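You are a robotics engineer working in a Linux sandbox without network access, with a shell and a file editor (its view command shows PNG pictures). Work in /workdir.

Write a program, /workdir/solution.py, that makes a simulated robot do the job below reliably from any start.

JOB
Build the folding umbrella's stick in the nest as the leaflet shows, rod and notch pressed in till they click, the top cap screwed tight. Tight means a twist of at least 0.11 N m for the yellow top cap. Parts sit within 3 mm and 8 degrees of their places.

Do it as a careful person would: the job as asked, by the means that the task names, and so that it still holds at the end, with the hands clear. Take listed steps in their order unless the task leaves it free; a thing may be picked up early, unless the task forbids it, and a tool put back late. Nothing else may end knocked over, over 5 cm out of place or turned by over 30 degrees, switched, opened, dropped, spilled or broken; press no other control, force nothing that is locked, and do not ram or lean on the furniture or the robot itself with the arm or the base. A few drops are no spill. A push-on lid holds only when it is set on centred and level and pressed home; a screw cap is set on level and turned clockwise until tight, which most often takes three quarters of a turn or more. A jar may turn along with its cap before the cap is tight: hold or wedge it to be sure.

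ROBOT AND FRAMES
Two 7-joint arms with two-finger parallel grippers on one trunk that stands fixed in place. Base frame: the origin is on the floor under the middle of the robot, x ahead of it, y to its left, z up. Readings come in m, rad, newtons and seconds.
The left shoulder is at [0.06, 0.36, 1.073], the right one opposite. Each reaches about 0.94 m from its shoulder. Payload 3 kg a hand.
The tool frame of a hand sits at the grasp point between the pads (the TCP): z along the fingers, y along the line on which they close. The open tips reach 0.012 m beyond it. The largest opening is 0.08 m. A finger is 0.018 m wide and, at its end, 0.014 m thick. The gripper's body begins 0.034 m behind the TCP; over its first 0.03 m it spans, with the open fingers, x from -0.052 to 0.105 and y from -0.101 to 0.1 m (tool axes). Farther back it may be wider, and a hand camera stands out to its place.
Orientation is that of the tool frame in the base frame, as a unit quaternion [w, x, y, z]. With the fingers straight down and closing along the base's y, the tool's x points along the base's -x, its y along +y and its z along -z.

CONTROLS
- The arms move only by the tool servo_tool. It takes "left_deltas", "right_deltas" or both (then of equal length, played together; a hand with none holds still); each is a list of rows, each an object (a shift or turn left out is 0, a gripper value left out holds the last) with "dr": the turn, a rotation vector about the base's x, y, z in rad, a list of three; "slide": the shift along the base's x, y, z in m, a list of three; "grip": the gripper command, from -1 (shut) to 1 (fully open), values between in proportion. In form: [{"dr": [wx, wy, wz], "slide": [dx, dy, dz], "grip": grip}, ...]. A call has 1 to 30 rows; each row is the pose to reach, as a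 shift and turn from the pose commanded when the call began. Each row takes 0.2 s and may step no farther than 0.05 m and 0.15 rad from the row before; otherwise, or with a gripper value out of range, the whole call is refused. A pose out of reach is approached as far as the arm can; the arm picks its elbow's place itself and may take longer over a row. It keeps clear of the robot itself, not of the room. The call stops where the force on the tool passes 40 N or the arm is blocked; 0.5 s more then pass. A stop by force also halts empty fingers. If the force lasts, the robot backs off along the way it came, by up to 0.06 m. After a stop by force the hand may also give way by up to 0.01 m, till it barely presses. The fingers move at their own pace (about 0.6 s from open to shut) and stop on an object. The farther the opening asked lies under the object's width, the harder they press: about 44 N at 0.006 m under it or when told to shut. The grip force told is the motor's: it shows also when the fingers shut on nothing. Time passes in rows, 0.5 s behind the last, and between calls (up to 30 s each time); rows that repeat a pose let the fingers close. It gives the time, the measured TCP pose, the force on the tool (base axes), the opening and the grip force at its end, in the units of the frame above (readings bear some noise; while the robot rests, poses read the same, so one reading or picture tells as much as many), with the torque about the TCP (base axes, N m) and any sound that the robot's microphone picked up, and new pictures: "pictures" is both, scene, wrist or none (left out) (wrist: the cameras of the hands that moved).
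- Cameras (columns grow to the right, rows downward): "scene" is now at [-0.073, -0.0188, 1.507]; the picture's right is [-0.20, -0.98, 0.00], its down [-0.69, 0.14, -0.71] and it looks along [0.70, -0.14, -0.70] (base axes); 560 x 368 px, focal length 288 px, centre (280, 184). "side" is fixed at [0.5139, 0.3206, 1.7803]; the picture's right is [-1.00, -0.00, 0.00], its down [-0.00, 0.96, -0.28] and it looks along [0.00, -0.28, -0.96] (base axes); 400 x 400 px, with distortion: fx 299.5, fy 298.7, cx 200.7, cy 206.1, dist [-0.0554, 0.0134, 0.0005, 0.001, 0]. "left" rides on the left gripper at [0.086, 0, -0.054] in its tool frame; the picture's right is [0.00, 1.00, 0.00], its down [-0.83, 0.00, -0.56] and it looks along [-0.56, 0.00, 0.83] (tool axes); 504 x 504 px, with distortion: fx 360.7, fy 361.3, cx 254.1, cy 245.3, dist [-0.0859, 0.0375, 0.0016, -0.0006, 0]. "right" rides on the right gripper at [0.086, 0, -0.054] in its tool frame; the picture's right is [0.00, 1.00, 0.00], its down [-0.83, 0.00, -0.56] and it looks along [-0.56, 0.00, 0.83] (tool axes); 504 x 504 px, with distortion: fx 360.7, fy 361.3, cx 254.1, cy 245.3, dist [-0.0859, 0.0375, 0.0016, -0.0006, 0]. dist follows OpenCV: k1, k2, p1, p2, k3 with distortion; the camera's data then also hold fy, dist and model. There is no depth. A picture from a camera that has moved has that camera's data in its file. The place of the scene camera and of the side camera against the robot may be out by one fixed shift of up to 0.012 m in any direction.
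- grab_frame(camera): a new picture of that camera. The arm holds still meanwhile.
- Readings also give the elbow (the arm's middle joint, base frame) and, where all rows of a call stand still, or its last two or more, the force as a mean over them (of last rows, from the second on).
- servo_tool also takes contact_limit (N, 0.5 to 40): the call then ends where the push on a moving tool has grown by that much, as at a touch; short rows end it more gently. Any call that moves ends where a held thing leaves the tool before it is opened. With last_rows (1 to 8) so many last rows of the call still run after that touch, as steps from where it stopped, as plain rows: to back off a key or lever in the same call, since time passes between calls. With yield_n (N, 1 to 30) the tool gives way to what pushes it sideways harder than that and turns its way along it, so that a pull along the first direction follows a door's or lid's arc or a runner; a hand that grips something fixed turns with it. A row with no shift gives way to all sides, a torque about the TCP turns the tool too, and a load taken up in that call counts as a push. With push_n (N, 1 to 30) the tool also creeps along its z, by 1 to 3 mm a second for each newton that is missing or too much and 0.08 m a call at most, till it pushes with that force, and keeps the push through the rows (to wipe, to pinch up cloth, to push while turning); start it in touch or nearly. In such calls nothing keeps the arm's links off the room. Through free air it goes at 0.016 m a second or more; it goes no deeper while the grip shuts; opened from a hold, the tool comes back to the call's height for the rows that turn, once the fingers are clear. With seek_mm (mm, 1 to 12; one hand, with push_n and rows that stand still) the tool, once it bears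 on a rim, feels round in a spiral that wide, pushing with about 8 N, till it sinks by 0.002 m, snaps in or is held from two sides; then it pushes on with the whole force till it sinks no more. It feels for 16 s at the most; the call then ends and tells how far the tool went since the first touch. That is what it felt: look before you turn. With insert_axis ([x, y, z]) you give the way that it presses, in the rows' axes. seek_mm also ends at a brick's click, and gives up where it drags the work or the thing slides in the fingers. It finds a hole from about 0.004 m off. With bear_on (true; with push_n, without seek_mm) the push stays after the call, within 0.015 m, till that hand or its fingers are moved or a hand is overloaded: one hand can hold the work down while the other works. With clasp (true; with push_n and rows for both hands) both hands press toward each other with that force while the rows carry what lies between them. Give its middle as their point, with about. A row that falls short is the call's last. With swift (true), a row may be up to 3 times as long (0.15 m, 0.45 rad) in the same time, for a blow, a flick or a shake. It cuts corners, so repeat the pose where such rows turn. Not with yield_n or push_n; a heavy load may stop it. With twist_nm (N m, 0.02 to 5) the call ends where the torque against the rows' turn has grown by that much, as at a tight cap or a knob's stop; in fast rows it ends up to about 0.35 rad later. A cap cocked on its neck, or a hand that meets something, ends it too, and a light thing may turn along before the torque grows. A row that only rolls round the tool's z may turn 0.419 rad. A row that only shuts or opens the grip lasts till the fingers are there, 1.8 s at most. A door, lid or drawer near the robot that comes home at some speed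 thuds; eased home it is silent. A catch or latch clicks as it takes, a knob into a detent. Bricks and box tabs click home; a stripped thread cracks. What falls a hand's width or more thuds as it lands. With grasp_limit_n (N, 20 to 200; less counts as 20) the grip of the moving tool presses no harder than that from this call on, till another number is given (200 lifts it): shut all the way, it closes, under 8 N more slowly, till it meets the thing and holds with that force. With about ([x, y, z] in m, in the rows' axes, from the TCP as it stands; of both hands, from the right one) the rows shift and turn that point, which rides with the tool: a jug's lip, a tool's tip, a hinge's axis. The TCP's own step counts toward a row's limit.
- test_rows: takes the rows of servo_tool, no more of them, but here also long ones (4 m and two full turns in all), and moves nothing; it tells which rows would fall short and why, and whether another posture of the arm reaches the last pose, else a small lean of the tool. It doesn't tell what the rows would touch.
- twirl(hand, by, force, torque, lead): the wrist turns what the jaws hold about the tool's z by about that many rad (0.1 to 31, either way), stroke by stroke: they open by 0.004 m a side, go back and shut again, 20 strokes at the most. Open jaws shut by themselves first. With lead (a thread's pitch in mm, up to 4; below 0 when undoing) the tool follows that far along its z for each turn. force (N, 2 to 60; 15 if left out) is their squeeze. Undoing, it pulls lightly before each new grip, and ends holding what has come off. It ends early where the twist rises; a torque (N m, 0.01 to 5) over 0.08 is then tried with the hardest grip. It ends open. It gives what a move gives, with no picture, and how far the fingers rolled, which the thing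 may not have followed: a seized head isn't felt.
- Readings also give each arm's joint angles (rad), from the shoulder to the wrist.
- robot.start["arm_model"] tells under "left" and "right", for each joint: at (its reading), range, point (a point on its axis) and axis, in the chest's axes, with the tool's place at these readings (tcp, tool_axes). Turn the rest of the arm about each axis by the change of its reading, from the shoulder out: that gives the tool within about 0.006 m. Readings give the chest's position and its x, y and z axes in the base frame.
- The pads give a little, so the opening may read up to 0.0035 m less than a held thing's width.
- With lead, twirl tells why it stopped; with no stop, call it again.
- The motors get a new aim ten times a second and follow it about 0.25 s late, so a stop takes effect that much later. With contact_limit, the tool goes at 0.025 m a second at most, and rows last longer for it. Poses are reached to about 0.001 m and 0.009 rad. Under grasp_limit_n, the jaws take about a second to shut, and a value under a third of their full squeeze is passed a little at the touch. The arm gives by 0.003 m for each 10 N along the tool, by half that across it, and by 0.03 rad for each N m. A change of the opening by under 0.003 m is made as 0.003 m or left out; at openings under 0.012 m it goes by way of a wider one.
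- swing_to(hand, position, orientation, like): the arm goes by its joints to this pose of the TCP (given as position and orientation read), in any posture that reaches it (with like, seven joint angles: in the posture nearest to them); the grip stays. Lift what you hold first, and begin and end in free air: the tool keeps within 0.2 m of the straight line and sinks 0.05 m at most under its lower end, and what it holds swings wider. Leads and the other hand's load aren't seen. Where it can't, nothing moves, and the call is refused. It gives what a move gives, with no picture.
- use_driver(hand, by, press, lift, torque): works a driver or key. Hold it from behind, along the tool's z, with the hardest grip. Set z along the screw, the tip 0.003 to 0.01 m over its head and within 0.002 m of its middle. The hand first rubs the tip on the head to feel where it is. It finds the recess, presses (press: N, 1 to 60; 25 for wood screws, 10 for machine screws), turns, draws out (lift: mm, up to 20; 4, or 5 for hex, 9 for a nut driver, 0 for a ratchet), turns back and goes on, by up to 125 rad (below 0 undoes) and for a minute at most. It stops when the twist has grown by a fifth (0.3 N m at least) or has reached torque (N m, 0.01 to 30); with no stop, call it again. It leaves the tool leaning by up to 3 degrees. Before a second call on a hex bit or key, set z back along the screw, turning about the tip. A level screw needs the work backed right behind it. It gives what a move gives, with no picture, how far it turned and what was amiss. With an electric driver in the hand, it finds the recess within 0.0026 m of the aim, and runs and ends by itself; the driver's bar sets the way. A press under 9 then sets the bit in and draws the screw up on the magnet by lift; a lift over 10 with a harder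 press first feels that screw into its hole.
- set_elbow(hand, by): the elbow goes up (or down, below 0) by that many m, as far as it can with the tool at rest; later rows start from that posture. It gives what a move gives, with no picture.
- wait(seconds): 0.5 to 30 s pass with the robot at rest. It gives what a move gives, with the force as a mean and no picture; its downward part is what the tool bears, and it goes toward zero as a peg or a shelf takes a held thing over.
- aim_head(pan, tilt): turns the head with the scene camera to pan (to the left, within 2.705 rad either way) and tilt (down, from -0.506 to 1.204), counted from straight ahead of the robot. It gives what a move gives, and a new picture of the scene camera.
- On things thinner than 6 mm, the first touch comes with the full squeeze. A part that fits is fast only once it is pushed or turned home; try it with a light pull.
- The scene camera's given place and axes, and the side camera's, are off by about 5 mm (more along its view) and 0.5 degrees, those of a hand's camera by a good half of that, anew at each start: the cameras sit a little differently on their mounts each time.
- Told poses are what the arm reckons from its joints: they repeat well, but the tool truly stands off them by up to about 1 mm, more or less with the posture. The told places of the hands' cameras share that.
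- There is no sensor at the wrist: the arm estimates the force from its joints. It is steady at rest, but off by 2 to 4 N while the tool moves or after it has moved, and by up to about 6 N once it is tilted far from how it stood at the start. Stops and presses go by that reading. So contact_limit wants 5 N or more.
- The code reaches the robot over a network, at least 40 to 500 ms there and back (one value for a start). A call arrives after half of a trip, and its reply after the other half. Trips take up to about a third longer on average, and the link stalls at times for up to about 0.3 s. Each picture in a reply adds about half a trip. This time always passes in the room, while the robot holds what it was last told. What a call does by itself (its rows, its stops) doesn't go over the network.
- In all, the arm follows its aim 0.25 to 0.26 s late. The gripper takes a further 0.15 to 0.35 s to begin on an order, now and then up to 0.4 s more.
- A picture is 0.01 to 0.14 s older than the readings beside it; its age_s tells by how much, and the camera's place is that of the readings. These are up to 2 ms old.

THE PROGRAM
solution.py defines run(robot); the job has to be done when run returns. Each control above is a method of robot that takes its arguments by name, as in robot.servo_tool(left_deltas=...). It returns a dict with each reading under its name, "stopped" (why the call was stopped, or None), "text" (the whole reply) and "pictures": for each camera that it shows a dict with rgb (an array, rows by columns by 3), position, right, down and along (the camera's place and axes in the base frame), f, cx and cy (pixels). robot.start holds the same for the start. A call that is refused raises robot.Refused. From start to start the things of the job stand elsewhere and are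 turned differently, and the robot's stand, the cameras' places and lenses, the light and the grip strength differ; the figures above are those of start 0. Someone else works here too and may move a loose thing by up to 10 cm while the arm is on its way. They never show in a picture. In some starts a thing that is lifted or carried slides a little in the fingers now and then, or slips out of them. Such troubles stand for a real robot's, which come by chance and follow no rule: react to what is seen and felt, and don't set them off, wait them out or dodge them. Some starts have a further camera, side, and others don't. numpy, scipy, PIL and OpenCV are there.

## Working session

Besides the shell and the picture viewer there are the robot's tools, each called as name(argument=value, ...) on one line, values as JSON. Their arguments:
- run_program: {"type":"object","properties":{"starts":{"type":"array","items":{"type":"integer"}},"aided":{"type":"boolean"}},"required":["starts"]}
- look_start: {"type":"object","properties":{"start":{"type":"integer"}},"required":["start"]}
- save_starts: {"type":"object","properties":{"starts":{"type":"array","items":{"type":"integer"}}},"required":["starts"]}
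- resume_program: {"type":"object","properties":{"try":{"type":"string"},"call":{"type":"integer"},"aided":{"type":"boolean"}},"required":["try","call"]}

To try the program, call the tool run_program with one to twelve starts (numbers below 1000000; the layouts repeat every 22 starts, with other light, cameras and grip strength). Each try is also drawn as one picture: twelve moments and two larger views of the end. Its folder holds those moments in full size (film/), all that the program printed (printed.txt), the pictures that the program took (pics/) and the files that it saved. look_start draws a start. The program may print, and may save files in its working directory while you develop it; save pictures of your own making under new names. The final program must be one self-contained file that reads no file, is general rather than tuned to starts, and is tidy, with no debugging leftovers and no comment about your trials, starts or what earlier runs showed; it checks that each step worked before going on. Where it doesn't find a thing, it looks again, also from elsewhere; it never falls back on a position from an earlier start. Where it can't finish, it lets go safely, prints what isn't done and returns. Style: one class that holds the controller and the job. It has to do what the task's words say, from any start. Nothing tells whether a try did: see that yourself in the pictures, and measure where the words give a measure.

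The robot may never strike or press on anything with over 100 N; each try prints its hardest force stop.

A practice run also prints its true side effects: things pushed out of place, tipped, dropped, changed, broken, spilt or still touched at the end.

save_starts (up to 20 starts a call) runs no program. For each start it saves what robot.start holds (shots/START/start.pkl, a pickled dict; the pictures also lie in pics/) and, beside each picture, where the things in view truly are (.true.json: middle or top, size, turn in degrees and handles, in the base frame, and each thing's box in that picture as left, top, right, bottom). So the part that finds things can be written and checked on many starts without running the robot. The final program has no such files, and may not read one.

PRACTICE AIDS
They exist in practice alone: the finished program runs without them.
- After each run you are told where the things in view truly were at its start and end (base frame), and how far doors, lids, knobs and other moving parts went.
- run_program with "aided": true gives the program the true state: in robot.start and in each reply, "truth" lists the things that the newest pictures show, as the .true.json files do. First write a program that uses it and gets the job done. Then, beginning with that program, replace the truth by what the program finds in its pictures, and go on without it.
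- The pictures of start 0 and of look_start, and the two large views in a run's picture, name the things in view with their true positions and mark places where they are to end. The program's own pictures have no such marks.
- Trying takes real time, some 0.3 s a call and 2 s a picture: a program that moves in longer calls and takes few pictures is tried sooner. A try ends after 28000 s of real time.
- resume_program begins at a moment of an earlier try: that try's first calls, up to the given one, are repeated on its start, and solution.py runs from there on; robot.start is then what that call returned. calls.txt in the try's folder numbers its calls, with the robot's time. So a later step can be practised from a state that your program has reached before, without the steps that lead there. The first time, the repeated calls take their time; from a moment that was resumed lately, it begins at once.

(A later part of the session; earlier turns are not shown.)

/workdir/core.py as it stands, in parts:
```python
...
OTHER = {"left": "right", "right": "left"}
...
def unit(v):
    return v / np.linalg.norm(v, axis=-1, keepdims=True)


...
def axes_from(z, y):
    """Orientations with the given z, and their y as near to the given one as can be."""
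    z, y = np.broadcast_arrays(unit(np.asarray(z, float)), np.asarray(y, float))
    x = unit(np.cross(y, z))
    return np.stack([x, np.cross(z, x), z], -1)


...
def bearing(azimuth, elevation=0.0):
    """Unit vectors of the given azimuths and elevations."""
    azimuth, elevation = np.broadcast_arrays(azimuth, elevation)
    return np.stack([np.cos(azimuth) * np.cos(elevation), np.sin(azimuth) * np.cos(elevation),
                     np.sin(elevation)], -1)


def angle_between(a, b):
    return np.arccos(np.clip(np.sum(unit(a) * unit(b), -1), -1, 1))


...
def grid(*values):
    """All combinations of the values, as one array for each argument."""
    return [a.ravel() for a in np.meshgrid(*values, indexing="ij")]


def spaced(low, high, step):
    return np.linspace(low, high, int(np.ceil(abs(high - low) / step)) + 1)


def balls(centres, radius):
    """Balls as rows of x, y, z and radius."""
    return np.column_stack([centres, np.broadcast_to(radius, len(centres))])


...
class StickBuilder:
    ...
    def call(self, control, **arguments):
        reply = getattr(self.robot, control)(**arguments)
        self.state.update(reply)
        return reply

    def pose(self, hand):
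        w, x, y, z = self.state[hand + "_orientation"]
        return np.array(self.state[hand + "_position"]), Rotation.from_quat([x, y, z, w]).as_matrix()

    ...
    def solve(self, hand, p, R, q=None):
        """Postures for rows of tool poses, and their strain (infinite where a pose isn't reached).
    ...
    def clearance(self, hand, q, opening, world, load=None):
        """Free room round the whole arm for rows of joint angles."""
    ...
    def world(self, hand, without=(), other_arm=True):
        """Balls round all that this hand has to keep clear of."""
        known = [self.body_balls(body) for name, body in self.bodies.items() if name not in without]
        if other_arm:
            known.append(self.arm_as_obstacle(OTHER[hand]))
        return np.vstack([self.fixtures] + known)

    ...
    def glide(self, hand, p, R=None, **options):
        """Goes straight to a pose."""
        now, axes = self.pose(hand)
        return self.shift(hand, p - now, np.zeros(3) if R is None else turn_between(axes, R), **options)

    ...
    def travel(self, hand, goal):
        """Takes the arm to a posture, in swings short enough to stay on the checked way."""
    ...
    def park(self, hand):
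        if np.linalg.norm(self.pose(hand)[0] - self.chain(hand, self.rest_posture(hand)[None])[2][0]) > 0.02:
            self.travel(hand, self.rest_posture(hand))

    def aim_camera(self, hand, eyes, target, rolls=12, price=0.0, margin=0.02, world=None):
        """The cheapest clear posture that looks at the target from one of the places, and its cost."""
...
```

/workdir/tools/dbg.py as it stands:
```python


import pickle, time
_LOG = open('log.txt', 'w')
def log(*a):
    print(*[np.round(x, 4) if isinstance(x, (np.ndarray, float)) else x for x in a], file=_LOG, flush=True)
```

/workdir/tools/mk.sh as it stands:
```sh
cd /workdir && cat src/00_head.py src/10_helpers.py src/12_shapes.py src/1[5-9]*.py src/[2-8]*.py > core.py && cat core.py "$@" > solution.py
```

View /workdir/v/r1.png

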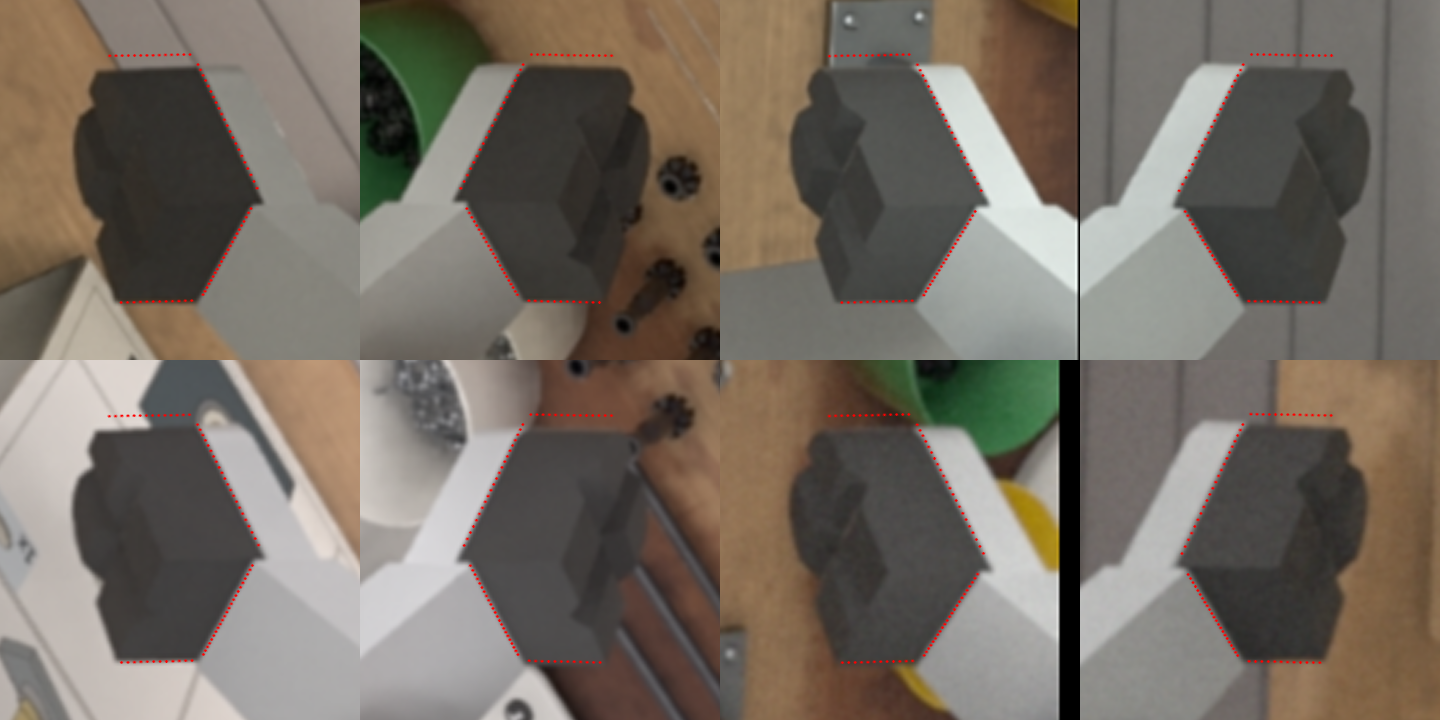

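```bash
cd /workdir && cat > tools/collect.py <<'E'

class Dev(StickBuilder):
    def snap(self, hand, tag):
        r = self.call("servo_tool", pictures="wrist", **{hand + "_deltas": [{"slide": [0.0, 0.0, 0.0]}]})
        self.shots.append(dict(tag=tag, hand=hand, pic=r['pictures'][hand], truth=r.get('truth'),
                               state={k: v for k, v in self.state.items() if k not in ('pictures', 'truth', 'text', 'arm_model')}))
        self.T.update({t['name']: t for t in r['truth']})
    def body_balls(self, b): return b
def run(robot):
    b = Dev(robot); b.shots = []; b.bench = 0.99
    T = b.T = {t['name']: t for t in robot.start['truth']}
    try:
        for h in OTHER: b.glide(h, b.pose(h)[0] * [1, 1, 0] + [0, 0, 1.09], step=0.04)
        b.park('right')
        for h, eyes in (('left', [(0.58, 0.02), (0.66, 0.24)]), ('right', [(0.72, -0.08), (0.56, -0.18), (0.68, -0.32)])):
            for x, y in eyes:
                q, c = b.aim_camera(h, np.array([[x, y, 1.14]]), np.array([0.70, y * 0.85, 0.72]))
                b.travel(h, q); b.snap(h, 'survey')
            b.park(h)
        b.bench = 0.72
        lf = np.array(T['stick leaflet']['centre'])
        P = np.column_stack(grid(spaced(-.09, .09, .02), spaced(-.2, .2, .02), spaced(-.12, .125, .02)))
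        P = P[(P[:, 0] > -.0965 + (P[:, 2] + .133) / .265 * .134) & (P[:, 0] < .0965 - (P[:, 2] + .133) / .265 * .059)]
        b.fixtures = balls(P + lf, 0.03)
        b.bodies['post'] = balls(np.array(T['handle nest']['centre']) + [0.19, -0.46, 0] + np.outer(spaced(0, .09, .01), Z), 0.03)
        for n in ('thin inner rod', 'silver tube', 'black tube'):
            b.bodies[n] = balls(np.array(T[n]['centre']) + np.outer(spaced(-.06, .055, .01), Z), 0.008)
        for n in ('handle nest', 'yellow handle', 'blue runner', 'grey notch', 'yellow top cap'):
            c = np.array(T[n]['centre'])
            h = 'left' if c[1] > 0.0 else 'right'
            b.park(OTHER[h]); used = []
            for k in range(3):
                c = np.array(T[n]['centre'])
                az, el, d = grid(np.radians(np.arange(0, 360, 30)), np.radians([40, 52, 64]), [0.18, 0.25])
                dirs = bearing(az, el)
                price = (d - 0.18) * 10 + np.abs(el - 0.9) + sum(4 * np.maximum(0, 1 - angle_between(dirs, u) / 1.0) for u in used)
                q, cost = b.aim_camera(h, c + dirs * d[:, None], c, price=price)
                b.travel(h, q); b.snap(h, n); log(h, n, cost, q)
                used.append(unit(b.shots[-1]['pic']['position'] - c))
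        for n, top in (('thin inner rod', 0.852), ('silver tube', 0.836), ('black tube', 0.842), ('white rosette', 0.746)):
            p = np.array([*T[n]['centre'][:2], top + 0.05])
            h = 'left' if p[1] > 0.0 else 'right'
            b.park(OTHER[h])
            R = axes_from(-Z, bearing(b.random.uniform(0, 6.28, 16) + p[0] * 100))
            q, cost = b.solve(h, np.tile(p, (16, 1)), R)
            cost[b.clearance(h, q, 0.08, b.world(h)) < 0.012] = np.inf
            if np.isfinite(cost.min()):
                b.travel(h, q[np.argmax(cost < cost.min() + 0.2)]); b.snap(h, n)
    finally:
        pickle.dump(dict(shots=b.shots, start=dict(robot.start), T=T), open('data.pkl', 'wb'))
E
sh tools/mk.sh tools/dbg.py tools/collect.py
```

```text
(no output)
```

run_program(starts=[3,5,6,7,9,12,14,15,19,20], aided=true)

```text
start 3: the program ran to its end; ended at 156 s after 86 calls; force stops 0; side effects: none; picture: runs/015_start3/film.png
truly, at the start (base frame, m): yellow handle middle [0.563, -0.039, 0.743], turned 91.0 degrees; silver tube middle [0.679, -0.177, 0.784], turned -90.0 degrees; black tube middle [0.679, -0.237, 0.787], turned -90.0 degrees; blue runner middle [0.653, -0.377, 0.738], turned -52.0 degrees; white rosette middle [0.601, -0.237, 0.744], turned -90.0 degrees; thin inner rod middle [0.679, -0.117, 0.792], turned -90.0 degrees; grey notch middle [0.638, -0.049, 0.732], turned 93.0 degrees; yellow top cap middle [0.687, -0.071, 0.734], turned -147.0 degrees; handle nest middle [0.67, 0.03, 0.736], turned -90.0 degrees; stick parts board middle [0.639, -0.207, 0.737], turned -90.0 degrees; stick leaflet middle [0.634, 0.351, 0.853], turned -88.0 degrees; handle of the blue end nippers middle [0.804, -0.243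, 0.725], turned to 15.0 degrees (shut 0.0, open 15.0); blue end nippers middle [0.822, -0.25, 0.725], turned -118.0 degrees
truly, at the end (base frame, m): yellow handle middle [0.563, -0.039, 0.743], turned 91.0 degrees; silver tube middle [0.679, -0.177, 0.784], turned -90.0 degrees; black tube middle [0.679, -0.237, 0.787], turned -90.0 degrees; blue runner middle [0.653, -0.377, 0.738], turned -52.0 degrees; white rosette middle [0.601, -0.237, 0.744], turned -90.0 degrees; thin inner rod middle [0.679, -0.117, 0.792], turned -90.0 degrees; grey notch middle [0.638, -0.049, 0.732], turned 93.0 degrees; yellow top cap middle [0.687, -0.071, 0.734], turned -147.0 degrees; stick parts board middle [0.639, -0.207, 0.737], turned -90.0 degrees; spare end of the long tie wire middle [0.777, -0.146, 0.72], turned to 0.0 degrees (shut -130.0, open 130.0); handle of the blue end nippers middle [0.804, -0.243, 0.725], turned to 15.0 degrees (shut 0.0, open 15.0); spare end of the long tie wire middle [0.777, -0.129, 0.72], turned to 0.0 degrees (shut -130.0, open 130.0); spare end of the long tie wire middle [0.797, -0.146, 0.72], turned to 0.0 degrees (shut -130.0, open 130.0); blue end nippers middle [0.822, -0.25, 0.725], turned -118.0 degrees; spare end of the long tie wire middle [0.797, -0.129, 0.72], turned to 0.0 degrees (shut -130.0, open 130.0); spare end of the long tie wire middle [0.797, -0.111, 0.72], turned -89.0 degrees
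truly, parts that move: handle of the blue end nippers turns from 0 (shut) to 15 (open) degrees: 15 at the start, 15 to 15 on the way, 15 at the end; stretcher turns from 0 (shut) to 165 (open) degrees: 0 at the start, 0 to 0 on the way, 0 at the end; stretcher turns from 0 (shut) to 165 (open) degrees: 0 at the start, 0 to 0 on the way, 0 at the end; stretcher turns from 0 (shut) to 165 (open) degrees: 0 at the start, 0 to 0 on the way, 0 at the end; stretcher turns from 0 (shut) to 165 (open) degrees: 0 at the start, 0 to 0 on the way, 0 at the end; spare end of the long tie wire turns from -130 (shut) to 130 (open) degrees: 0 at the start, 0 to 0 on the way, 0 at the end; spare end of the long tie wire turns from -130 (shut) to 130 (open) degrees: 0 at the start, 0 to 0 on the way, 0 at the end; spare end of the long tie wire turns from -130 (shut) to 130 (open) degrees: 0 at the start, 0 to 0 on the way, 0 at the end

start 5: the program ran to its end; ended at 152 s after 83 calls; force stops 0; side effects: none; picture: runs/015_start5/film.png
truly, at the start (base frame, m): yellow handle middle [0.754, -0.023, 0.736], turned -46.0 degrees; silver tube middle [0.686, -0.146, 0.784], turned -92.0 degrees; black tube middle [0.684, -0.206, 0.787], turned -92.0 degrees; blue runner middle [0.738, -0.2, 0.738], turned 43.0 degrees; white rosette middle [0.606, -0.203, 0.744], turned -92.0 degrees; thin inner rod middle [0.688, -0.086, 0.792], turned -92.0 degrees; grey notch middle [0.536, -0.267, 0.735], turned -67.0 degrees; yellow top cap middle [0.523, -0.049, 0.728], turned 44.0 degrees; handle nest middle [0.67, 0.08, 0.736], turned -90.0 degrees; stick leaflet middle [0.65, 0.381, 0.853], turned -91.0 degrees; stretcher middle [0.778, 0.239, 0.721],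 turned to 0.0 degrees (shut 0.0, open 165.0); stretcher middle [0.796, 0.235, 0.721], turned to 0.0 degrees (shut 0.0, open 165.0); spare end of the long tie wire middle [0.775, 0.071, 0.72], turned to 0.0 degrees (shut -130.0, open 130.0); stretcher middle [0.812, 0.231, 0.721], turned to 0.0 degrees (shut 0.0, open 165.0); stretcher middle [0.83, 0.239, 0.721], turned to 0.0 degrees (shut 0.0, open 165.0); stretcher middle [0.846, 0.235, 0.721], turned to 0.0 degrees (shut 0.0, open 165.0)
truly, at the end (base frame, m): yellow handle middle [0.754, -0.023, 0.736], turned -46.0 degrees; silver tube middle [0.686, -0.146, 0.784], turned -92.0 degrees; black tube middle [0.684, -0.206, 0.787], turned -92.0 degrees; blue runner middle [0.738, -0.2, 0.738], turned 43.0 degrees; white rosette middle [0.606, -0.203, 0.744], turned -92.0 degrees; thin inner rod middle [0.688, -0.086, 0.792], turned -92.0 degrees; grey notch middle [0.536, -0.267, 0.735], turned -67.0 degrees; yellow top cap middle [0.523, -0.049, 0.728], turned 44.0 degrees; stick parts board middle [0.645, -0.174, 0.737], turned -92.0 degrees; handle of the blue end nippers middle [0.804, -0.193, 0.725], turned to 15.0 degrees (shut 0.0, open 15.0); blue end nippers middle [0.822, -0.2, 0.725], turned -118.0 degrees; spare end of the long tie wire middle [0.777, -0.061, 0.72], turned -89.0 degrees; handle nest middle [0.67, 0.08, 0.736], turned -90.0 degrees; spare end of the long tie wire middle [0.776, 0.036, 0.72], turned 91.0 degrees; single notch middle [0.855, -0.02, 0.726], turned -60.0 degrees; spare end of the long tie wire middle [0.775, 0.054, 0.72], turned to 0.0 degrees (shut -130.0, open 130.0)
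truly, parts that move: stretcher turns from 0 (shut) to 165 (open) degrees: 0 at the start, 0 to 0 on the way, 0 at the end; stretcher turns from 0 (shut) to 165 (open) degrees: 0 at the start, 0 to 0 on the way, 0 at the end; spare end of the long tie wire turns from -130 (shut) to 130 (open) degrees: 0 at the start, 0 to 0 on the way, 0 at the end; stretcher turns from 0 (shut) to 165 (open) degrees: 0 at the start, 0 to 0 on the way, 0 at the end; stretcher turns from 0 (shut) to 165 (open) degrees: 0 at the start, 0 to 0 on the way, 0 at the end; stretcher turns from 0 (shut) to 165 (open) degrees: 0 at the start, 0 to 0 on the way, 0 at the end; spare end of the long tie wire turns from -130 (shut) to 130 (open) degrees: 0 at the start, 0 to 0 on the way, 0 at the end; spare end of the long tie wire turns from -130 (shut) to 130 (open) degrees: 0 at the start, 0 to 0 on the way, 0 at the end

start 6: the program ran to its end; ended at 174 s after 88 calls; force stops 0; side effects: none; picture: runs/015_start6/film.png
truly, at the start (base frame, m): yellow handle middle [0.572, -0.307, 0.743], turned 18.0 degrees; silver tube middle [0.73, -0.17, 0.784], turned -90.0 degrees; black tube middle [0.73, -0.23, 0.787], turned -90.0 degrees; blue runner middle [0.661, -0.151, 0.75], turned 54.0 degrees; white rosette middle [0.652, -0.23, 0.744], turned -90.0 degrees; thin inner rod middle [0.73, -0.11, 0.792], turned -90.0 degrees; grey notch middle [0.651, -0.023, 0.735], turned 124.0 degrees; yellow top cap middle [0.793, -0.175, 0.728], turned 42.0 degrees; handle nest middle [0.72, 0.03, 0.736], turned -90.0 degrees; stick leaflet middle [0.675, 0.367, 0.853], turned -90.0 degrees; stretcher middle [0.828, 0.189, 0.721], turned to 0.0 degrees (shut 0.0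, open 165.0); stick parts board middle [0.69, -0.2, 0.737], turned -90.0 degrees; stretcher middle [0.846, 0.185, 0.721], turned to 0.0 degrees (shut 0.0, open 165.0); stretcher middle [0.862, 0.181, 0.721], turned to 0.0 degrees (shut 0.0, open 165.0); stretcher middle [0.88, 0.189, 0.721], turned to 0.0 degrees (shut 0.0, open 165.0); stretcher middle [0.896, 0.185, 0.721], turned to 0.0 degrees (shut 0.0, open 165.0)
truly, at the end (base frame, m): yellow handle middle [0.572, -0.307, 0.743], turned 18.0 degrees; silver tube middle [0.73, -0.17, 0.784], turned -90.0 degrees; black tube middle [0.73, -0.23, 0.787], turned -90.0 degrees; blue runner middle [0.661, -0.151, 0.75], turned 54.0 degrees; white rosette middle [0.652, -0.23, 0.744], turned -90.0 degrees; thin inner rod middle [0.73, -0.11, 0.792], turned -90.0 degrees; grey notch middle [0.651, -0.023, 0.735], turned 124.0 degrees; yellow top cap middle [0.793, -0.175, 0.728], turned 42.0 degrees; stick parts board middle [0.69, -0.2, 0.737], turned -90.0 degrees; spare end of the long tie wire middle [0.827, -0.146, 0.72], turned to 0.0 degrees (shut -130.0, open 130.0); handle of the blue end nippers middle [0.854, -0.243, 0.725], turned to 15.0 degrees (shut 0.0, open 15.0); spare end of the long tie wire middle [0.827, -0.111, 0.72], turned -89.0 degrees; spare end of the long tie wire middle [0.847, -0.146, 0.72], turned to 0.0 degrees (shut -130.0, open 130.0); blue end nippers middle [0.872, -0.25, 0.725], turned -118.0 degrees; spare end of the long tie wire middle [0.847, -0.111, 0.72], turned -89.0 degrees; spare end of the long tie wire middle [0.867, -0.146, 0.72], turned to 0.0 degrees (shut -130.0, open 130.0)
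truly, parts that move: stretcher turns from 0 (shut) to 165 (open) degrees: 0 at the start, 0 to 0 on the way, 0 at the end; stretcher turns from 0 (shut) to 165 (open) degrees: 0 at the start, 0 to 0 on the way, 0 at the end; stretcher turns from 0 (shut) to 165 (open) degrees: 0 at the start, 0 to 0 on the way, 0 at the end; stretcher turns from 0 (shut) to 165 (open) degrees: 0 at the start, 0 to 0 on the way, 0 at the end; stretcher turns from 0 (shut) to 165 (open) degrees: 0 at the start, 0 to 0 on the way, 0 at the end; handle of the blue end nippers turns from 0 (shut) to 15 (open) degrees: 15 at the start, 15 to 15 on the way, 15 at the end; spare end of the long tie wire turns from -130 (shut) to 130 (open) degrees: 0 at the start, 0 to 0 on the way, 0 at the end; spare end of the long tie wire turns from -130 (shut) to 130 (open) degrees: 0 at the start, 0 to 0 on the way, 0 at the end

start 7: the program ran to its end; ended at 199 s after 96 calls; force stops 0; side effects: none; picture: runs/015_start7/film.png
truly, at the start (base frame, m): yellow handle middle [0.794, -0.074, 0.743], turned -58.0 degrees; silver tube middle [0.736, -0.085, 0.784], turned -91.0 degrees; black tube middle [0.734, -0.145, 0.787], turned -91.0 degrees; blue runner middle [0.742, 0.03, 0.738], turned -98.0 degrees; white rosette middle [0.656, -0.143, 0.744], turned -91.0 degrees; thin inner rod middle [0.737, -0.025, 0.792], turned -91.0 degrees; grey notch middle [0.609, -0.066, 0.736], turned 142.0 degrees; yellow top cap middle [0.716, -0.234, 0.74], turned 147.0 degrees; handle nest middle [0.72, 0.13, 0.736], turned -90.0 degrees; stick leaflet middle [0.693, 0.47, 0.853], turned -89.0 degrees; stick parts board middle [0.695, -0.114, 0.737], turned -91.0 degrees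; stretcher middle [0.828, 0.289, 0.721], turned to 0.0 degrees (shut 0.0, open 165.0); stretcher middle [0.846, 0.285, 0.721], turned to 0.0 degrees (shut 0.0, open 165.0); stretcher middle [0.862, 0.281, 0.721], turned to 0.0 degrees (shut 0.0, open 165.0)
truly, at the end (base frame, m): yellow handle middle [0.794, -0.074, 0.743], turned -58.0 degrees; silver tube middle [0.736, -0.085, 0.784], turned -91.0 degrees; black tube middle [0.734, -0.145, 0.787], turned -91.0 degrees; blue runner middle [0.742, 0.03, 0.738], turned -98.0 degrees; white rosette middle [0.656, -0.143, 0.744], turned -91.0 degrees; thin inner rod middle [0.737, -0.025, 0.792], turned -91.0 degrees; grey notch middle [0.609, -0.066, 0.736], turned 142.0 degrees; yellow top cap middle [0.716, -0.234, 0.74], turned 147.0 degrees; stick parts board middle [0.695, -0.114, 0.737], turned -91.0 degrees; handle of the blue end nippers middle [0.854, -0.143, 0.725], turned to 15.0 degrees (shut 0.0, open 15.0); spare end of the long tie wire middle [0.827, -0.046, 0.72], turned to 0.0 degrees (shut -130.0, open 130.0); spare end of the long tie wire middle [0.827, -0.029, 0.72], turned to 0.0 degrees (shut -130.0, open 130.0); spare end of the long tie wire middle [0.847, -0.046, 0.72], turned to 0.0 degrees (shut -130.0, open 130.0); spare end of the long tie wire middle [0.827, -0.011, 0.72], turned -89.0 degrees; blue end nippers middle [0.872, -0.15, 0.725], turned -118.0 degrees; spare end of the long tie wire middle [0.847, -0.029, 0.72], turned to 0.0 degrees (shut -130.0, open 130.0)
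truly, parts that move: stretcher turns from 0 (shut) to 165 (open) degrees: 0 at the start, 0 to 0 on the way, 0 at the end; stretcher turns from 0 (shut) to 165 (open) degrees: 0 at the start, 0 to 0 on the way, 0 at the end; stretcher turns from 0 (shut) to 165 (open) degrees: 0 at the start, 0 to 0 on the way, 0 at the end; handle of the blue end nippers turns from 0 (shut) to 15 (open) degrees: 15 at the start, 15 to 15 on the way, 15 at the end; stretcher turns from 0 (shut) to 165 (open) degrees: 0 at the start, 0 to 0 on the way, 0 at the end; stretcher turns from 0 (shut) to 165 (open) degrees: 0 at the start, 0 to 0 on the way, 0 at the end; spare end of the long tie wire turns from -130 (shut) to 130 (open) degrees: 0 at the start, 0 to 0 on the way, 0 at the end; spare end of the long tie wire turns from -130 (shut) to 130 (open) degrees: 0 at the start, 0 to 0 on the way, 0 at the end

start 9: the program ran to its end; ended at 162 s after 88 calls; force stops 0; side effects: none; picture: runs/015_start9/film.png
truly, at the start (base frame, m): yellow handle middle [0.703, 0.103, 0.744], turned 164.0 degrees; silver tube middle [0.7, -0.021, 0.784], turned -89.0 degrees; black tube middle [0.701, -0.081, 0.787], turned -89.0 degrees; blue runner middle [0.733, -0.138, 0.75], turned -63.0 degrees; white rosette middle [0.623, -0.082, 0.744], turned -89.0 degrees; thin inner rod middle [0.7, 0.039, 0.792], turned -89.0 degrees; grey notch middle [0.616, -0.222, 0.735], turned -32.0 degrees; yellow top cap middle [0.536, -0.211, 0.728], turned -41.0 degrees; handle nest middle [0.67, 0.18, 0.736], turned -90.0 degrees; stick leaflet middle [0.621, 0.469, 0.853], turned -90.0 degrees; stick parts board middle [0.661, -0.052, 0.737], turned -89.0 degrees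; stretcher middle [0.778, 0.339, 0.721], turned to 0.0 degrees (shut 0.0, open 165.0); stretcher middle [0.796, 0.335, 0.721], turned to 0.0 degrees (shut 0.0, open 165.0); handle of the blue end nippers middle [0.804, -0.093, 0.725], turned to 15.0 degrees (shut 0.0, open 15.0); blue end nippers middle [0.822, -0.1, 0.725], turned -118.0 degrees; stretcher middle [0.812, 0.331, 0.721], turned to 0.0 degrees (shut 0.0, open 165.0)
truly, at the end (base frame, m): yellow handle middle [0.703, 0.103, 0.744], turned 164.0 degrees; silver tube middle [0.7, -0.021, 0.784], turned -89.0 degrees; black tube middle [0.701, -0.081, 0.787], turned -89.0 degrees; blue runner middle [0.733, -0.138, 0.75], turned -63.0 degrees; white rosette middle [0.623, -0.082, 0.744], turned -89.0 degrees; thin inner rod middle [0.7, 0.039, 0.792], turned -89.0 degrees; grey notch middle [0.616, -0.222, 0.735], turned -32.0 degrees; yellow top cap middle [0.536, -0.211, 0.728], turned -41.0 degrees; stick parts board middle [0.661, -0.052, 0.737], turned -89.0 degrees; spare end of the long tie wire middle [0.777, 0.004, 0.72], turned to 0.0 degrees (shut -130.0, open 130.0); handle of the blue end nippers middle [0.804, -0.093, 0.725], turned to 15.0 degrees (shut 0.0, open 15.0); spare end of the long tie wire middle [0.777, 0.021, 0.72], turned to 0.0 degrees (shut -130.0, open 130.0); spare end of the long tie wire middle [0.797, 0.004, 0.72], turned to 0.0 degrees (shut -130.0, open 130.0); spare end of the long tie wire middle [0.777, 0.039, 0.72], turned -89.0 degrees; blue end nippers middle [0.822, -0.1, 0.725], turned -118.0 degrees; spare end of the long tie wire middle [0.797, 0.021, 0.72], turned to 0.0 degrees (shut -130.0, open 130.0)
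truly, parts that move: stretcher turns from 0 (shut) to 165 (open) degrees: 0 at the start, 0 to 0 on the way, 0 at the end; stretcher turns from 0 (shut) to 165 (open) degrees: 0 at the start, 0 to 0 on the way, 0 at the end; handle of the blue end nippers turns from 0 (shut) to 15 (open) degrees: 15 at the start, 15 to 15 on the way, 15 at the end; stretcher turns from 0 (shut) to 165 (open) degrees: 0 at the start, 0 to 0 on the way, 0 at the end; stretcher turns from 0 (shut) to 165 (open) degrees: 0 at the start, 0 to 0 on the way, 0 at the end; stretcher turns from 0 (shut) to 165 (open) degrees: 0 at the start, 0 to 0 on the way, 0 at the end; stretcher turns from 0 (shut) to 165 (open) degrees: 0 at the start, 0 to 0 on the way, 0 at the end; desk fan vanes turns from 0 (shut) to 180 (open) degrees: 0 at the start, 0 to 0 on the way, 0 at the end

start 12: the program ran to its end; ended at 204 s after 93 calls; force stops 0; side effects: none; picture: runs/015_start12/film.png
truly, at the start (base frame, m): yellow handle middle [0.707, -0.21, 0.755], turned -101.0 degrees; silver tube middle [0.729, -0.073, 0.784], turned -84.0 degrees; black tube middle [0.735, -0.132, 0.787], turned -84.0 degrees; blue runner middle [0.788, -0.176, 0.738], turned -11.0 degrees; white rosette middle [0.657, -0.14, 0.744], turned -84.0 degrees; thin inner rod middle [0.723, -0.013, 0.792], turned -84.0 degrees; grey notch middle [0.777, -0.086, 0.736], turned -17.0 degrees; yellow top cap middle [0.602, -0.11, 0.728], turned 101.0 degrees; handle nest middle [0.72, 0.13, 0.736], turned -90.0 degrees; stick leaflet middle [0.7, 0.421, 0.853], turned -93.0 degrees; stick parts board middle [0.692, -0.106, 0.737], turned -84.0 degrees; stretcher middle [0.828, 0.289, 0.721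], turned to 0.0 degrees (shut 0.0, open 165.0)
truly, at the end (base frame, m): yellow handle middle [0.707, -0.21, 0.755], turned -101.0 degrees; silver tube middle [0.729, -0.073, 0.784], turned -84.0 degrees; black tube middle [0.735, -0.132, 0.787], turned -84.0 degrees; blue runner middle [0.788, -0.176, 0.738], turned -11.0 degrees; white rosette middle [0.657, -0.14, 0.744], turned -84.0 degrees; thin inner rod middle [0.723, -0.013, 0.792], turned -84.0 degrees; grey notch middle [0.777, -0.086, 0.736], turned -17.0 degrees; yellow top cap middle [0.602, -0.11, 0.728], turned 101.0 degrees; stick parts board middle [0.692, -0.106, 0.737], turned -84.0 degrees; spare end of the long tie wire middle [0.827, -0.046, 0.72], turned to 0.0 degrees (shut -130.0, open 130.0); handle of the blue end nippers middle [0.854, -0.143, 0.725], turned to 15.0 degrees (shut 0.0, open 15.0); spare end of the long tie wire middle [0.827, -0.029, 0.72], turned to 0.0 degrees (shut -130.0, open 130.0); spare end of the long tie wire middle [0.847, -0.046, 0.72], turned to 0.0 degrees (shut -130.0, open 130.0); blue end nippers middle [0.872, -0.15, 0.725], turned -118.0 degrees; spare end of the long tie wire middle [0.847, -0.029, 0.72], turned to 0.0 degrees (shut -130.0, open 130.0); spare end of the long tie wire middle [0.867, -0.046, 0.72], turned to 0.0 degrees (shut -130.0, open 130.0)
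truly, parts that move: stretcher turns from 0 (shut) to 165 (open) degrees: 0 at the start, 0 to 0 on the way, 0 at the end; stretcher turns from 0 (shut) to 165 (open) degrees: 0 at the start, 0 to 0 on the way, 0 at the end; stretcher turns from 0 (shut) to 165 (open) degrees: 0 at the start, 0 to 0 on the way, 0 at the end; stretcher turns from 0 (shut) to 165 (open) degrees: 0 at the start, 0 to 0 on the way, 0 at the end; stretcher turns from 0 (shut) to 165 (open) degrees: 0 at the start, 0 to 0 on the way, 0 at the end; stretcher turns from 0 (shut) to 165 (open) degrees: 0 at the start, 0 to 0 on the way, 0 at the end; handle of the blue end nippers turns from 0 (shut) to 15 (open) degrees: 15 at the start, 15 to 15 on the way, 15 at the end; spare end of the long tie wire turns from -130 (shut) to 130 (open) degrees: 0 at the start, 0 to 0 on the way, 0 at the end

start 14: the program ran to its end; ended at 163 s after 84 calls; force stops 0; side effects: none; picture: runs/015_start14/film.png
truly, at the start (base frame, m): yellow handle middle [0.582, -0.189, 0.743], turned 35.0 degrees; silver tube middle [0.754, -0.185, 0.784], turned -89.0 degrees; black tube middle [0.755, -0.245, 0.787], turned -89.0 degrees; blue runner middle [0.801, -0.166, 0.738], turned 110.0 degrees; white rosette middle [0.677, -0.246, 0.744], turned -89.0 degrees; thin inner rod middle [0.754, -0.125, 0.792], turned -89.0 degrees; grey notch middle [0.728, -0.078, 0.736], turned 175.0 degrees; yellow top cap middle [0.659, -0.351, 0.734], turned -28.0 degrees; stick parts board middle [0.715, -0.216, 0.737], turned -89.0 degrees; handle nest middle [0.72, 0.03, 0.736], turned -90.0 degrees
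truly, at the end (base frame, m): yellow handle middle [0.582, -0.189, 0.743], turned 35.0 degrees; silver tube middle [0.754, -0.185, 0.784], turned -89.0 degrees; black tube middle [0.755, -0.245, 0.787], turned -89.0 degrees; blue runner middle [0.801, -0.166, 0.738], turned 110.0 degrees; white rosette middle [0.677, -0.246, 0.744], turned -89.0 degrees; thin inner rod middle [0.754, -0.125, 0.792], turned -89.0 degrees; grey notch middle [0.728, -0.078, 0.736], turned 175.0 degrees; yellow top cap middle [0.659, -0.351, 0.734], turned -28.0 degrees; stick parts board middle [0.715, -0.216, 0.737], turned -89.0 degrees; handle of the blue end nippers middle [0.854, -0.243, 0.725], turned to 15.0 degrees (shut 0.0, open 15.0); blue end nippers middle [0.872, -0.25, 0.725], turned -118.0 degrees; spare end of the long tie wire middle [0.827, -0.111, 0.72], turned -89.0 degrees; long tie wire middle [0.826, -0.025, 0.72], turned to -0.0 degrees (shut -130.0, open 130.0); spare end of the long tie wire middle [0.826, -0.014, 0.72], turned 91.0 degrees; handle nest middle [0.72, 0.03, 0.736], turned -90.0 degrees; single notch middle [0.905, -0.07, 0.726], turned -60.0 degrees
truly, parts that move: stretcher turns from 0 (shut) to 165 (open) degrees: 0 at the start, 0 to 0 on the way, 0 at the end; stretcher turns from 0 (shut) to 165 (open) degrees: 0 at the start, 0 to 0 on the way, 0 at the end; stretcher turns from 0 (shut) to 165 (open) degrees: 0 at the start, 0 to 0 on the way, 0 at the end; stretcher turns from 0 (shut) to 165 (open) degrees: 0 at the start, 0 to 0 on the way, 0 at the end; handle of the blue end nippers turns from 0 (shut) to 15 (open) degrees: 15 at the start, 15 to 15 on the way, 15 at the end; spare end of the long tie wire turns from -130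 (shut) to 130 (open) degrees: 0 at the start, 0 to 0 on the way, 0 at the end; spare end of the long tie wire turns from -130 (shut) to 130 (open) degrees: 0 at the start, 0 to 0 on the way, 0 at the end; spare end of the long tie wire turns from -130 (shut) to 130 (open) degrees: 0 at the start, 0 to 0 on the way, 0 at the end

start 15: the program ran to its end; ended at 182 s after 89 calls; force stops 0; side effects: none; picture: runs/015_start15/film.png
truly, at the start (base frame, m): yellow handle middle [0.626, -0.292, 0.755], turned -13.0 degrees; silver tube middle [0.692, -0.155, 0.784], turned -91.0 degrees; black tube middle [0.691, -0.215, 0.787], turned -91.0 degrees; blue runner middle [0.698, -0.38, 0.738], turned 68.0 degrees; white rosette middle [0.613, -0.214, 0.744], turned -91.0 degrees; thin inner rod middle [0.693, -0.095, 0.792], turned -91.0 degrees; grey notch middle [0.743, -0.145, 0.736], turned 7.0 degrees; yellow top cap middle [0.691, -0.036, 0.731], turned -153.0 degrees; handle nest middle [0.67, 0.03, 0.736], turned -90.0 degrees; stick parts board middle [0.652, -0.184, 0.737], turned -91.0 degrees; handle of the blue end nippers middle [0.804, -0.243, 0.725], turned to 15.0 degrees (shut 0.0, open 15.0); stretcher middle [0.778, 0.189, 0.721], turned to 0.0 degrees (shut 0.0, open 165.0); stretcher middle [0.796, 0.185, 0.721], turned to 0.0 degrees (shut 0.0, open 165.0); stick leaflet middle [0.652, 0.366, 0.853], turned -91.0 degrees; blue end nippers middle [0.822, -0.25, 0.725], turned -118.0 degrees; single notch middle [0.855, 0.02, 0.726], turned -90.0 degrees
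truly, at the end (base frame, m): yellow handle middle [0.626, -0.3, 0.755], turned -28.0 degrees; silver tube middle [0.692, -0.155, 0.784], turned -91.0 degrees; black tube middle [0.691, -0.215, 0.787], turned -91.0 degrees; blue runner middle [0.698, -0.38, 0.738], turned 68.0 degrees; white rosette middle [0.613, -0.214, 0.744], turned -91.0 degrees; thin inner rod middle [0.693, -0.095, 0.792], turned -91.0 degrees; grey notch middle [0.743, -0.145, 0.736], turned 7.0 degrees; yellow top cap middle [0.691, -0.036, 0.731], turned -153.0 degrees; stick parts board middle [0.652, -0.184, 0.737], turned -91.0 degrees; handle of the blue end nippers middle [0.804, -0.243, 0.725], turned to 15.0 degrees (shut 0.0, open 15.0); spare end of the long tie wire middle [0.797, -0.146, 0.72], turned to 0.0 degrees (shut -130.0, open 130.0); spare end of the long tie wire middle [0.797, -0.129, 0.72], turned to 0.0 degrees (shut -130.0, open 130.0); blue end nippers middle [0.822, -0.25, 0.725], turned -118.0 degrees; spare end of the long tie wire middle [0.817, -0.146, 0.72], turned to 0.0 degrees (shut -130.0, open 130.0); spare end of the long tie wire middle [0.817, -0.129, 0.72], turned to 0.0 degrees (shut -130.0, open 130.0); spare end of the long tie wire middle [0.817, -0.111, 0.72], turned -89.0 degrees
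truly, parts that move: handle of the blue end nippers turns from 0 (shut) to 15 (open) degrees: 15 at the start, 15 to 15 on the way, 15 at the end; stretcher turns from 0 (shut) to 165 (open) degrees: 0 at the start, 0 to 0 on the way, 0 at the end; stretcher turns from 0 (shut) to 165 (open) degrees: 0 at the start, 0 to 0 on the way, 0 at the end; stretcher turns from 0 (shut) to 165 (open) degrees: 0 at the start, 0 to 0 on the way, 0 at the end; stretcher turns from 0 (shut) to 165 (open) degrees: 0 at the start, 0 to 0 on the way, 0 at the end; spare end of the long tie wire turns from -130 (shut) to 130 (open) degrees: 0 at the start, 0 to 0 on the way, 0 at the end; spare end of the long tie wire turns from -130 (shut) to 130 (open) degrees: 0 at the start, 0 to 0 on the way, 0 at the end; long tie wire turns from -130 (shut) to 130 (open) degrees: 0 at the start, 0 to 0 on the way, 0 at the end

start 19: the program ran to its end; ended at 147 s after 85 calls; force stops 0; side effects: none; picture: runs/015_start19/film.png
truly, at the start (base frame, m): yellow handle middle [0.601, -0.375, 0.736], turned 174.0 degrees; silver tube middle [0.682, -0.168, 0.784], turned -89.0 degrees; black tube middle [0.682, -0.228, 0.787], turned -89.0 degrees; blue runner middle [0.738, -0.271, 0.733], turned 178.0 degrees; white rosette middle [0.604, -0.229, 0.744], turned -89.0 degrees; thin inner rod middle [0.681, -0.108, 0.792], turned -89.0 degrees; grey notch middle [0.728, -0.1, 0.736], turned 69.0 degrees; yellow top cap middle [0.525, -0.125, 0.728], turned 84.0 degrees; stick parts board middle [0.642, -0.199, 0.737], turned -89.0 degrees; handle of the blue end nippers middle [0.804, -0.243, 0.725], turned to 15.0 degrees (shut 0.0, open 15.0); blue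 end nippers middle [0.822, -0.25, 0.725], turned -118.0 degrees; handle nest middle [0.67, 0.03, 0.736], turned -90.0 degrees
truly, at the end (base frame, m): yellow handle middle [0.601, -0.375, 0.736], turned 174.0 degrees; silver tube middle [0.682, -0.168, 0.784], turned -89.0 degrees; black tube middle [0.682, -0.228, 0.787], turned -89.0 degrees; blue runner middle [0.738, -0.271, 0.733], turned 178.0 degrees; white rosette middle [0.604, -0.229, 0.744], turned -89.0 degrees; thin inner rod middle [0.681, -0.108, 0.792], turned -89.0 degrees; grey notch middle [0.728, -0.1, 0.736], turned 69.0 degrees; yellow top cap middle [0.525, -0.125, 0.728], turned 84.0 degrees; stick parts board middle [0.642, -0.199, 0.737], turned -89.0 degrees; handle of the blue end nippers middle [0.804, -0.243, 0.725], turned to 15.0 degrees (shut 0.0, open 15.0); spare end of the long tie wire middle [0.777, -0.146, 0.72], turned to 0.0 degrees (shut -130.0, open 130.0); blue end nippers middle [0.822, -0.25, 0.725], turned -118.0 degrees; spare end of the long tie wire middle [0.797, -0.146, 0.72], turned to 0.0 degrees (shut -130.0, open 130.0); spare end of the long tie wire middle [0.817, -0.146, 0.72], turned to 0.0 degrees (shut -130.0, open 130.0); long tie wire middle [0.776, -0.035, 0.72], turned to 0.0 degrees (shut -130.0, open 130.0); long tie wire middle [0.776, -0.025, 0.72], turned to -0.0 degrees (shut -130.0, open 130.0)
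truly, parts that move: handle of the blue end nippers turns from 0 (shut) to 15 (open) degrees: 15 at the start, 15 to 15 on the way, 15 at the end; stretcher turns from 0 (shut) to 165 (open) degrees: 0 at the start, 0 to 0 on the way, 0 at the end; stretcher turns from 0 (shut) to 165 (open) degrees: 0 at the start, 0 to 0 on the way, 0 at the end; stretcher turns from 0 (shut) to 165 (open) degrees: 0 at the start, 0 to 0 on the way, 0 at the end; spare end of the long tie wire turns from -130 (shut) to 130 (open) degrees: 0 at the start, 0 to 0 on the way, 0 at the end; spare end of the long tie wire turns from -130 (shut) to 130 (open) degrees: 0 at the start, 0 to 0 on the way, 0 at the end; spare end of the long tie wire turns from -130 (shut) to 130 (open) degrees: 0 at the start, 0 to 0 on the way, 0 at the end; spare end of the long tie wire turns from -130 (shut) to 130 (open) degrees: 0 at the start, 0 to 0 on the way, 0 at the end

start 20: the program ran to its end; ended at 183 s after 92 calls; force stops 0; side effects: none; picture: runs/015_start20/film.png
truly, at the start (base frame, m): yellow handle middle [0.651, -0.32, 0.736], turned 2.0 degrees; silver tube middle [0.68, -0.12, 0.784], turned -90.0 degrees; black tube middle [0.68, -0.18, 0.787], turned -90.0 degrees; blue runner middle [0.74, -0.034, 0.738], turned -124.0 degrees; white rosette middle [0.602, -0.18, 0.744], turned -90.0 degrees; thin inner rod middle [0.68, -0.06, 0.792], turned -90.0 degrees; grey notch middle [0.529, -0.05, 0.735], turned 113.0 degrees; yellow top cap middle [0.729, -0.108, 0.728], turned -169.0 degrees; handle nest middle [0.67, 0.08, 0.736], turned -90.0 degrees; stick leaflet middle [0.619, 0.41, 0.853], turned -92.0 degrees; stretcher middle [0.778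, 0.239, 0.721], turned to 0.0 degrees (shut 0.0, open 165.0); stretcher middle [0.796, 0.235, 0.721], turned to 0.0 degrees (shut 0.0, open 165.0); stretcher middle [0.812, 0.231, 0.721], turned to 0.0 degrees (shut 0.0, open 165.0); stretcher middle [0.83, 0.239, 0.721], turned to 0.0 degrees (shut 0.0, open 165.0); single notch middle [0.855, 0.07, 0.726], turned -90.0 degrees; stretcher middle [0.846, 0.235, 0.721], turned to 0.0 degrees (shut 0.0, open 165.0)
truly, at the end (base frame, m): yellow handle middle [0.651, -0.32, 0.736], turned 2.0 degrees; silver tube middle [0.68, -0.12, 0.784], turned -90.0 degrees; black tube middle [0.68, -0.18, 0.787], turned -90.0 degrees; blue runner middle [0.74, -0.034, 0.738], turned -124.0 degrees; white rosette middle [0.602, -0.18, 0.744], turned -90.0 degrees; thin inner rod middle [0.68, -0.06, 0.792], turned -90.0 degrees; grey notch middle [0.529, -0.05, 0.735], turned 113.0 degrees; yellow top cap middle [0.729, -0.108, 0.728], turned -169.0 degrees; stick parts board middle [0.64, -0.15, 0.737], turned -90.0 degrees; spare end of the long tie wire middle [0.777, -0.096, 0.72], turned to 0.0 degrees (shut -130.0, open 130.0); handle of the blue end nippers middle [0.804, -0.193, 0.725], turned to 15.0 degrees (shut 0.0, open 15.0); spare end of the long tie wire middle [0.777, -0.079, 0.72], turned to 0.0 degrees (shut -130.0, open 130.0); spare end of the long tie wire middle [0.777, -0.061, 0.72], turned -89.0 degrees; spare end of the long tie wire middle [0.797, -0.096, 0.72], turned to 0.0 degrees (shut -130.0, open 130.0); spare end of the long tie wire middle [0.797, -0.079, 0.72], turned to 0.0 degrees (shut -130.0, open 130.0); blue end nippers middle [0.822, -0.2, 0.725], turned -118.0 degrees
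truly, parts that move: stretcher turns from 0 (shut) to 165 (open) degrees: 0 at the start, 0 to 0 on the way, 0 at the end; stretcher turns from 0 (shut) to 165 (open) degrees: 0 at the start, 0 to 0 on the way, 0 at the end; stretcher turns from 0 (shut) to 165 (open) degrees: 0 at the start, 0 to 0 on the way, 0 at the end; stretcher turns from 0 (shut) to 165 (open) degrees: 0 at the start, 0 to 0 on the way, 0 at the end; stretcher turns from 0 (shut) to 165 (open) degrees: 0 at the start, 0 to 0 on the way, 0 at the end; handle of the blue end nippers turns from 0 (shut) to 15 (open) degrees: 15 at the start, 15 to 15 on the way, 15 at the end; desk fan vanes turns from 0 (shut) to 180 (open) degrees: 0 at the start, 0 to 0 on the way, 0 at the end; spare end of the long tie wire turns from -130 (shut) to 130 (open) degrees: 0 at the start, 0 to 0 on the way, 0 at the end
```

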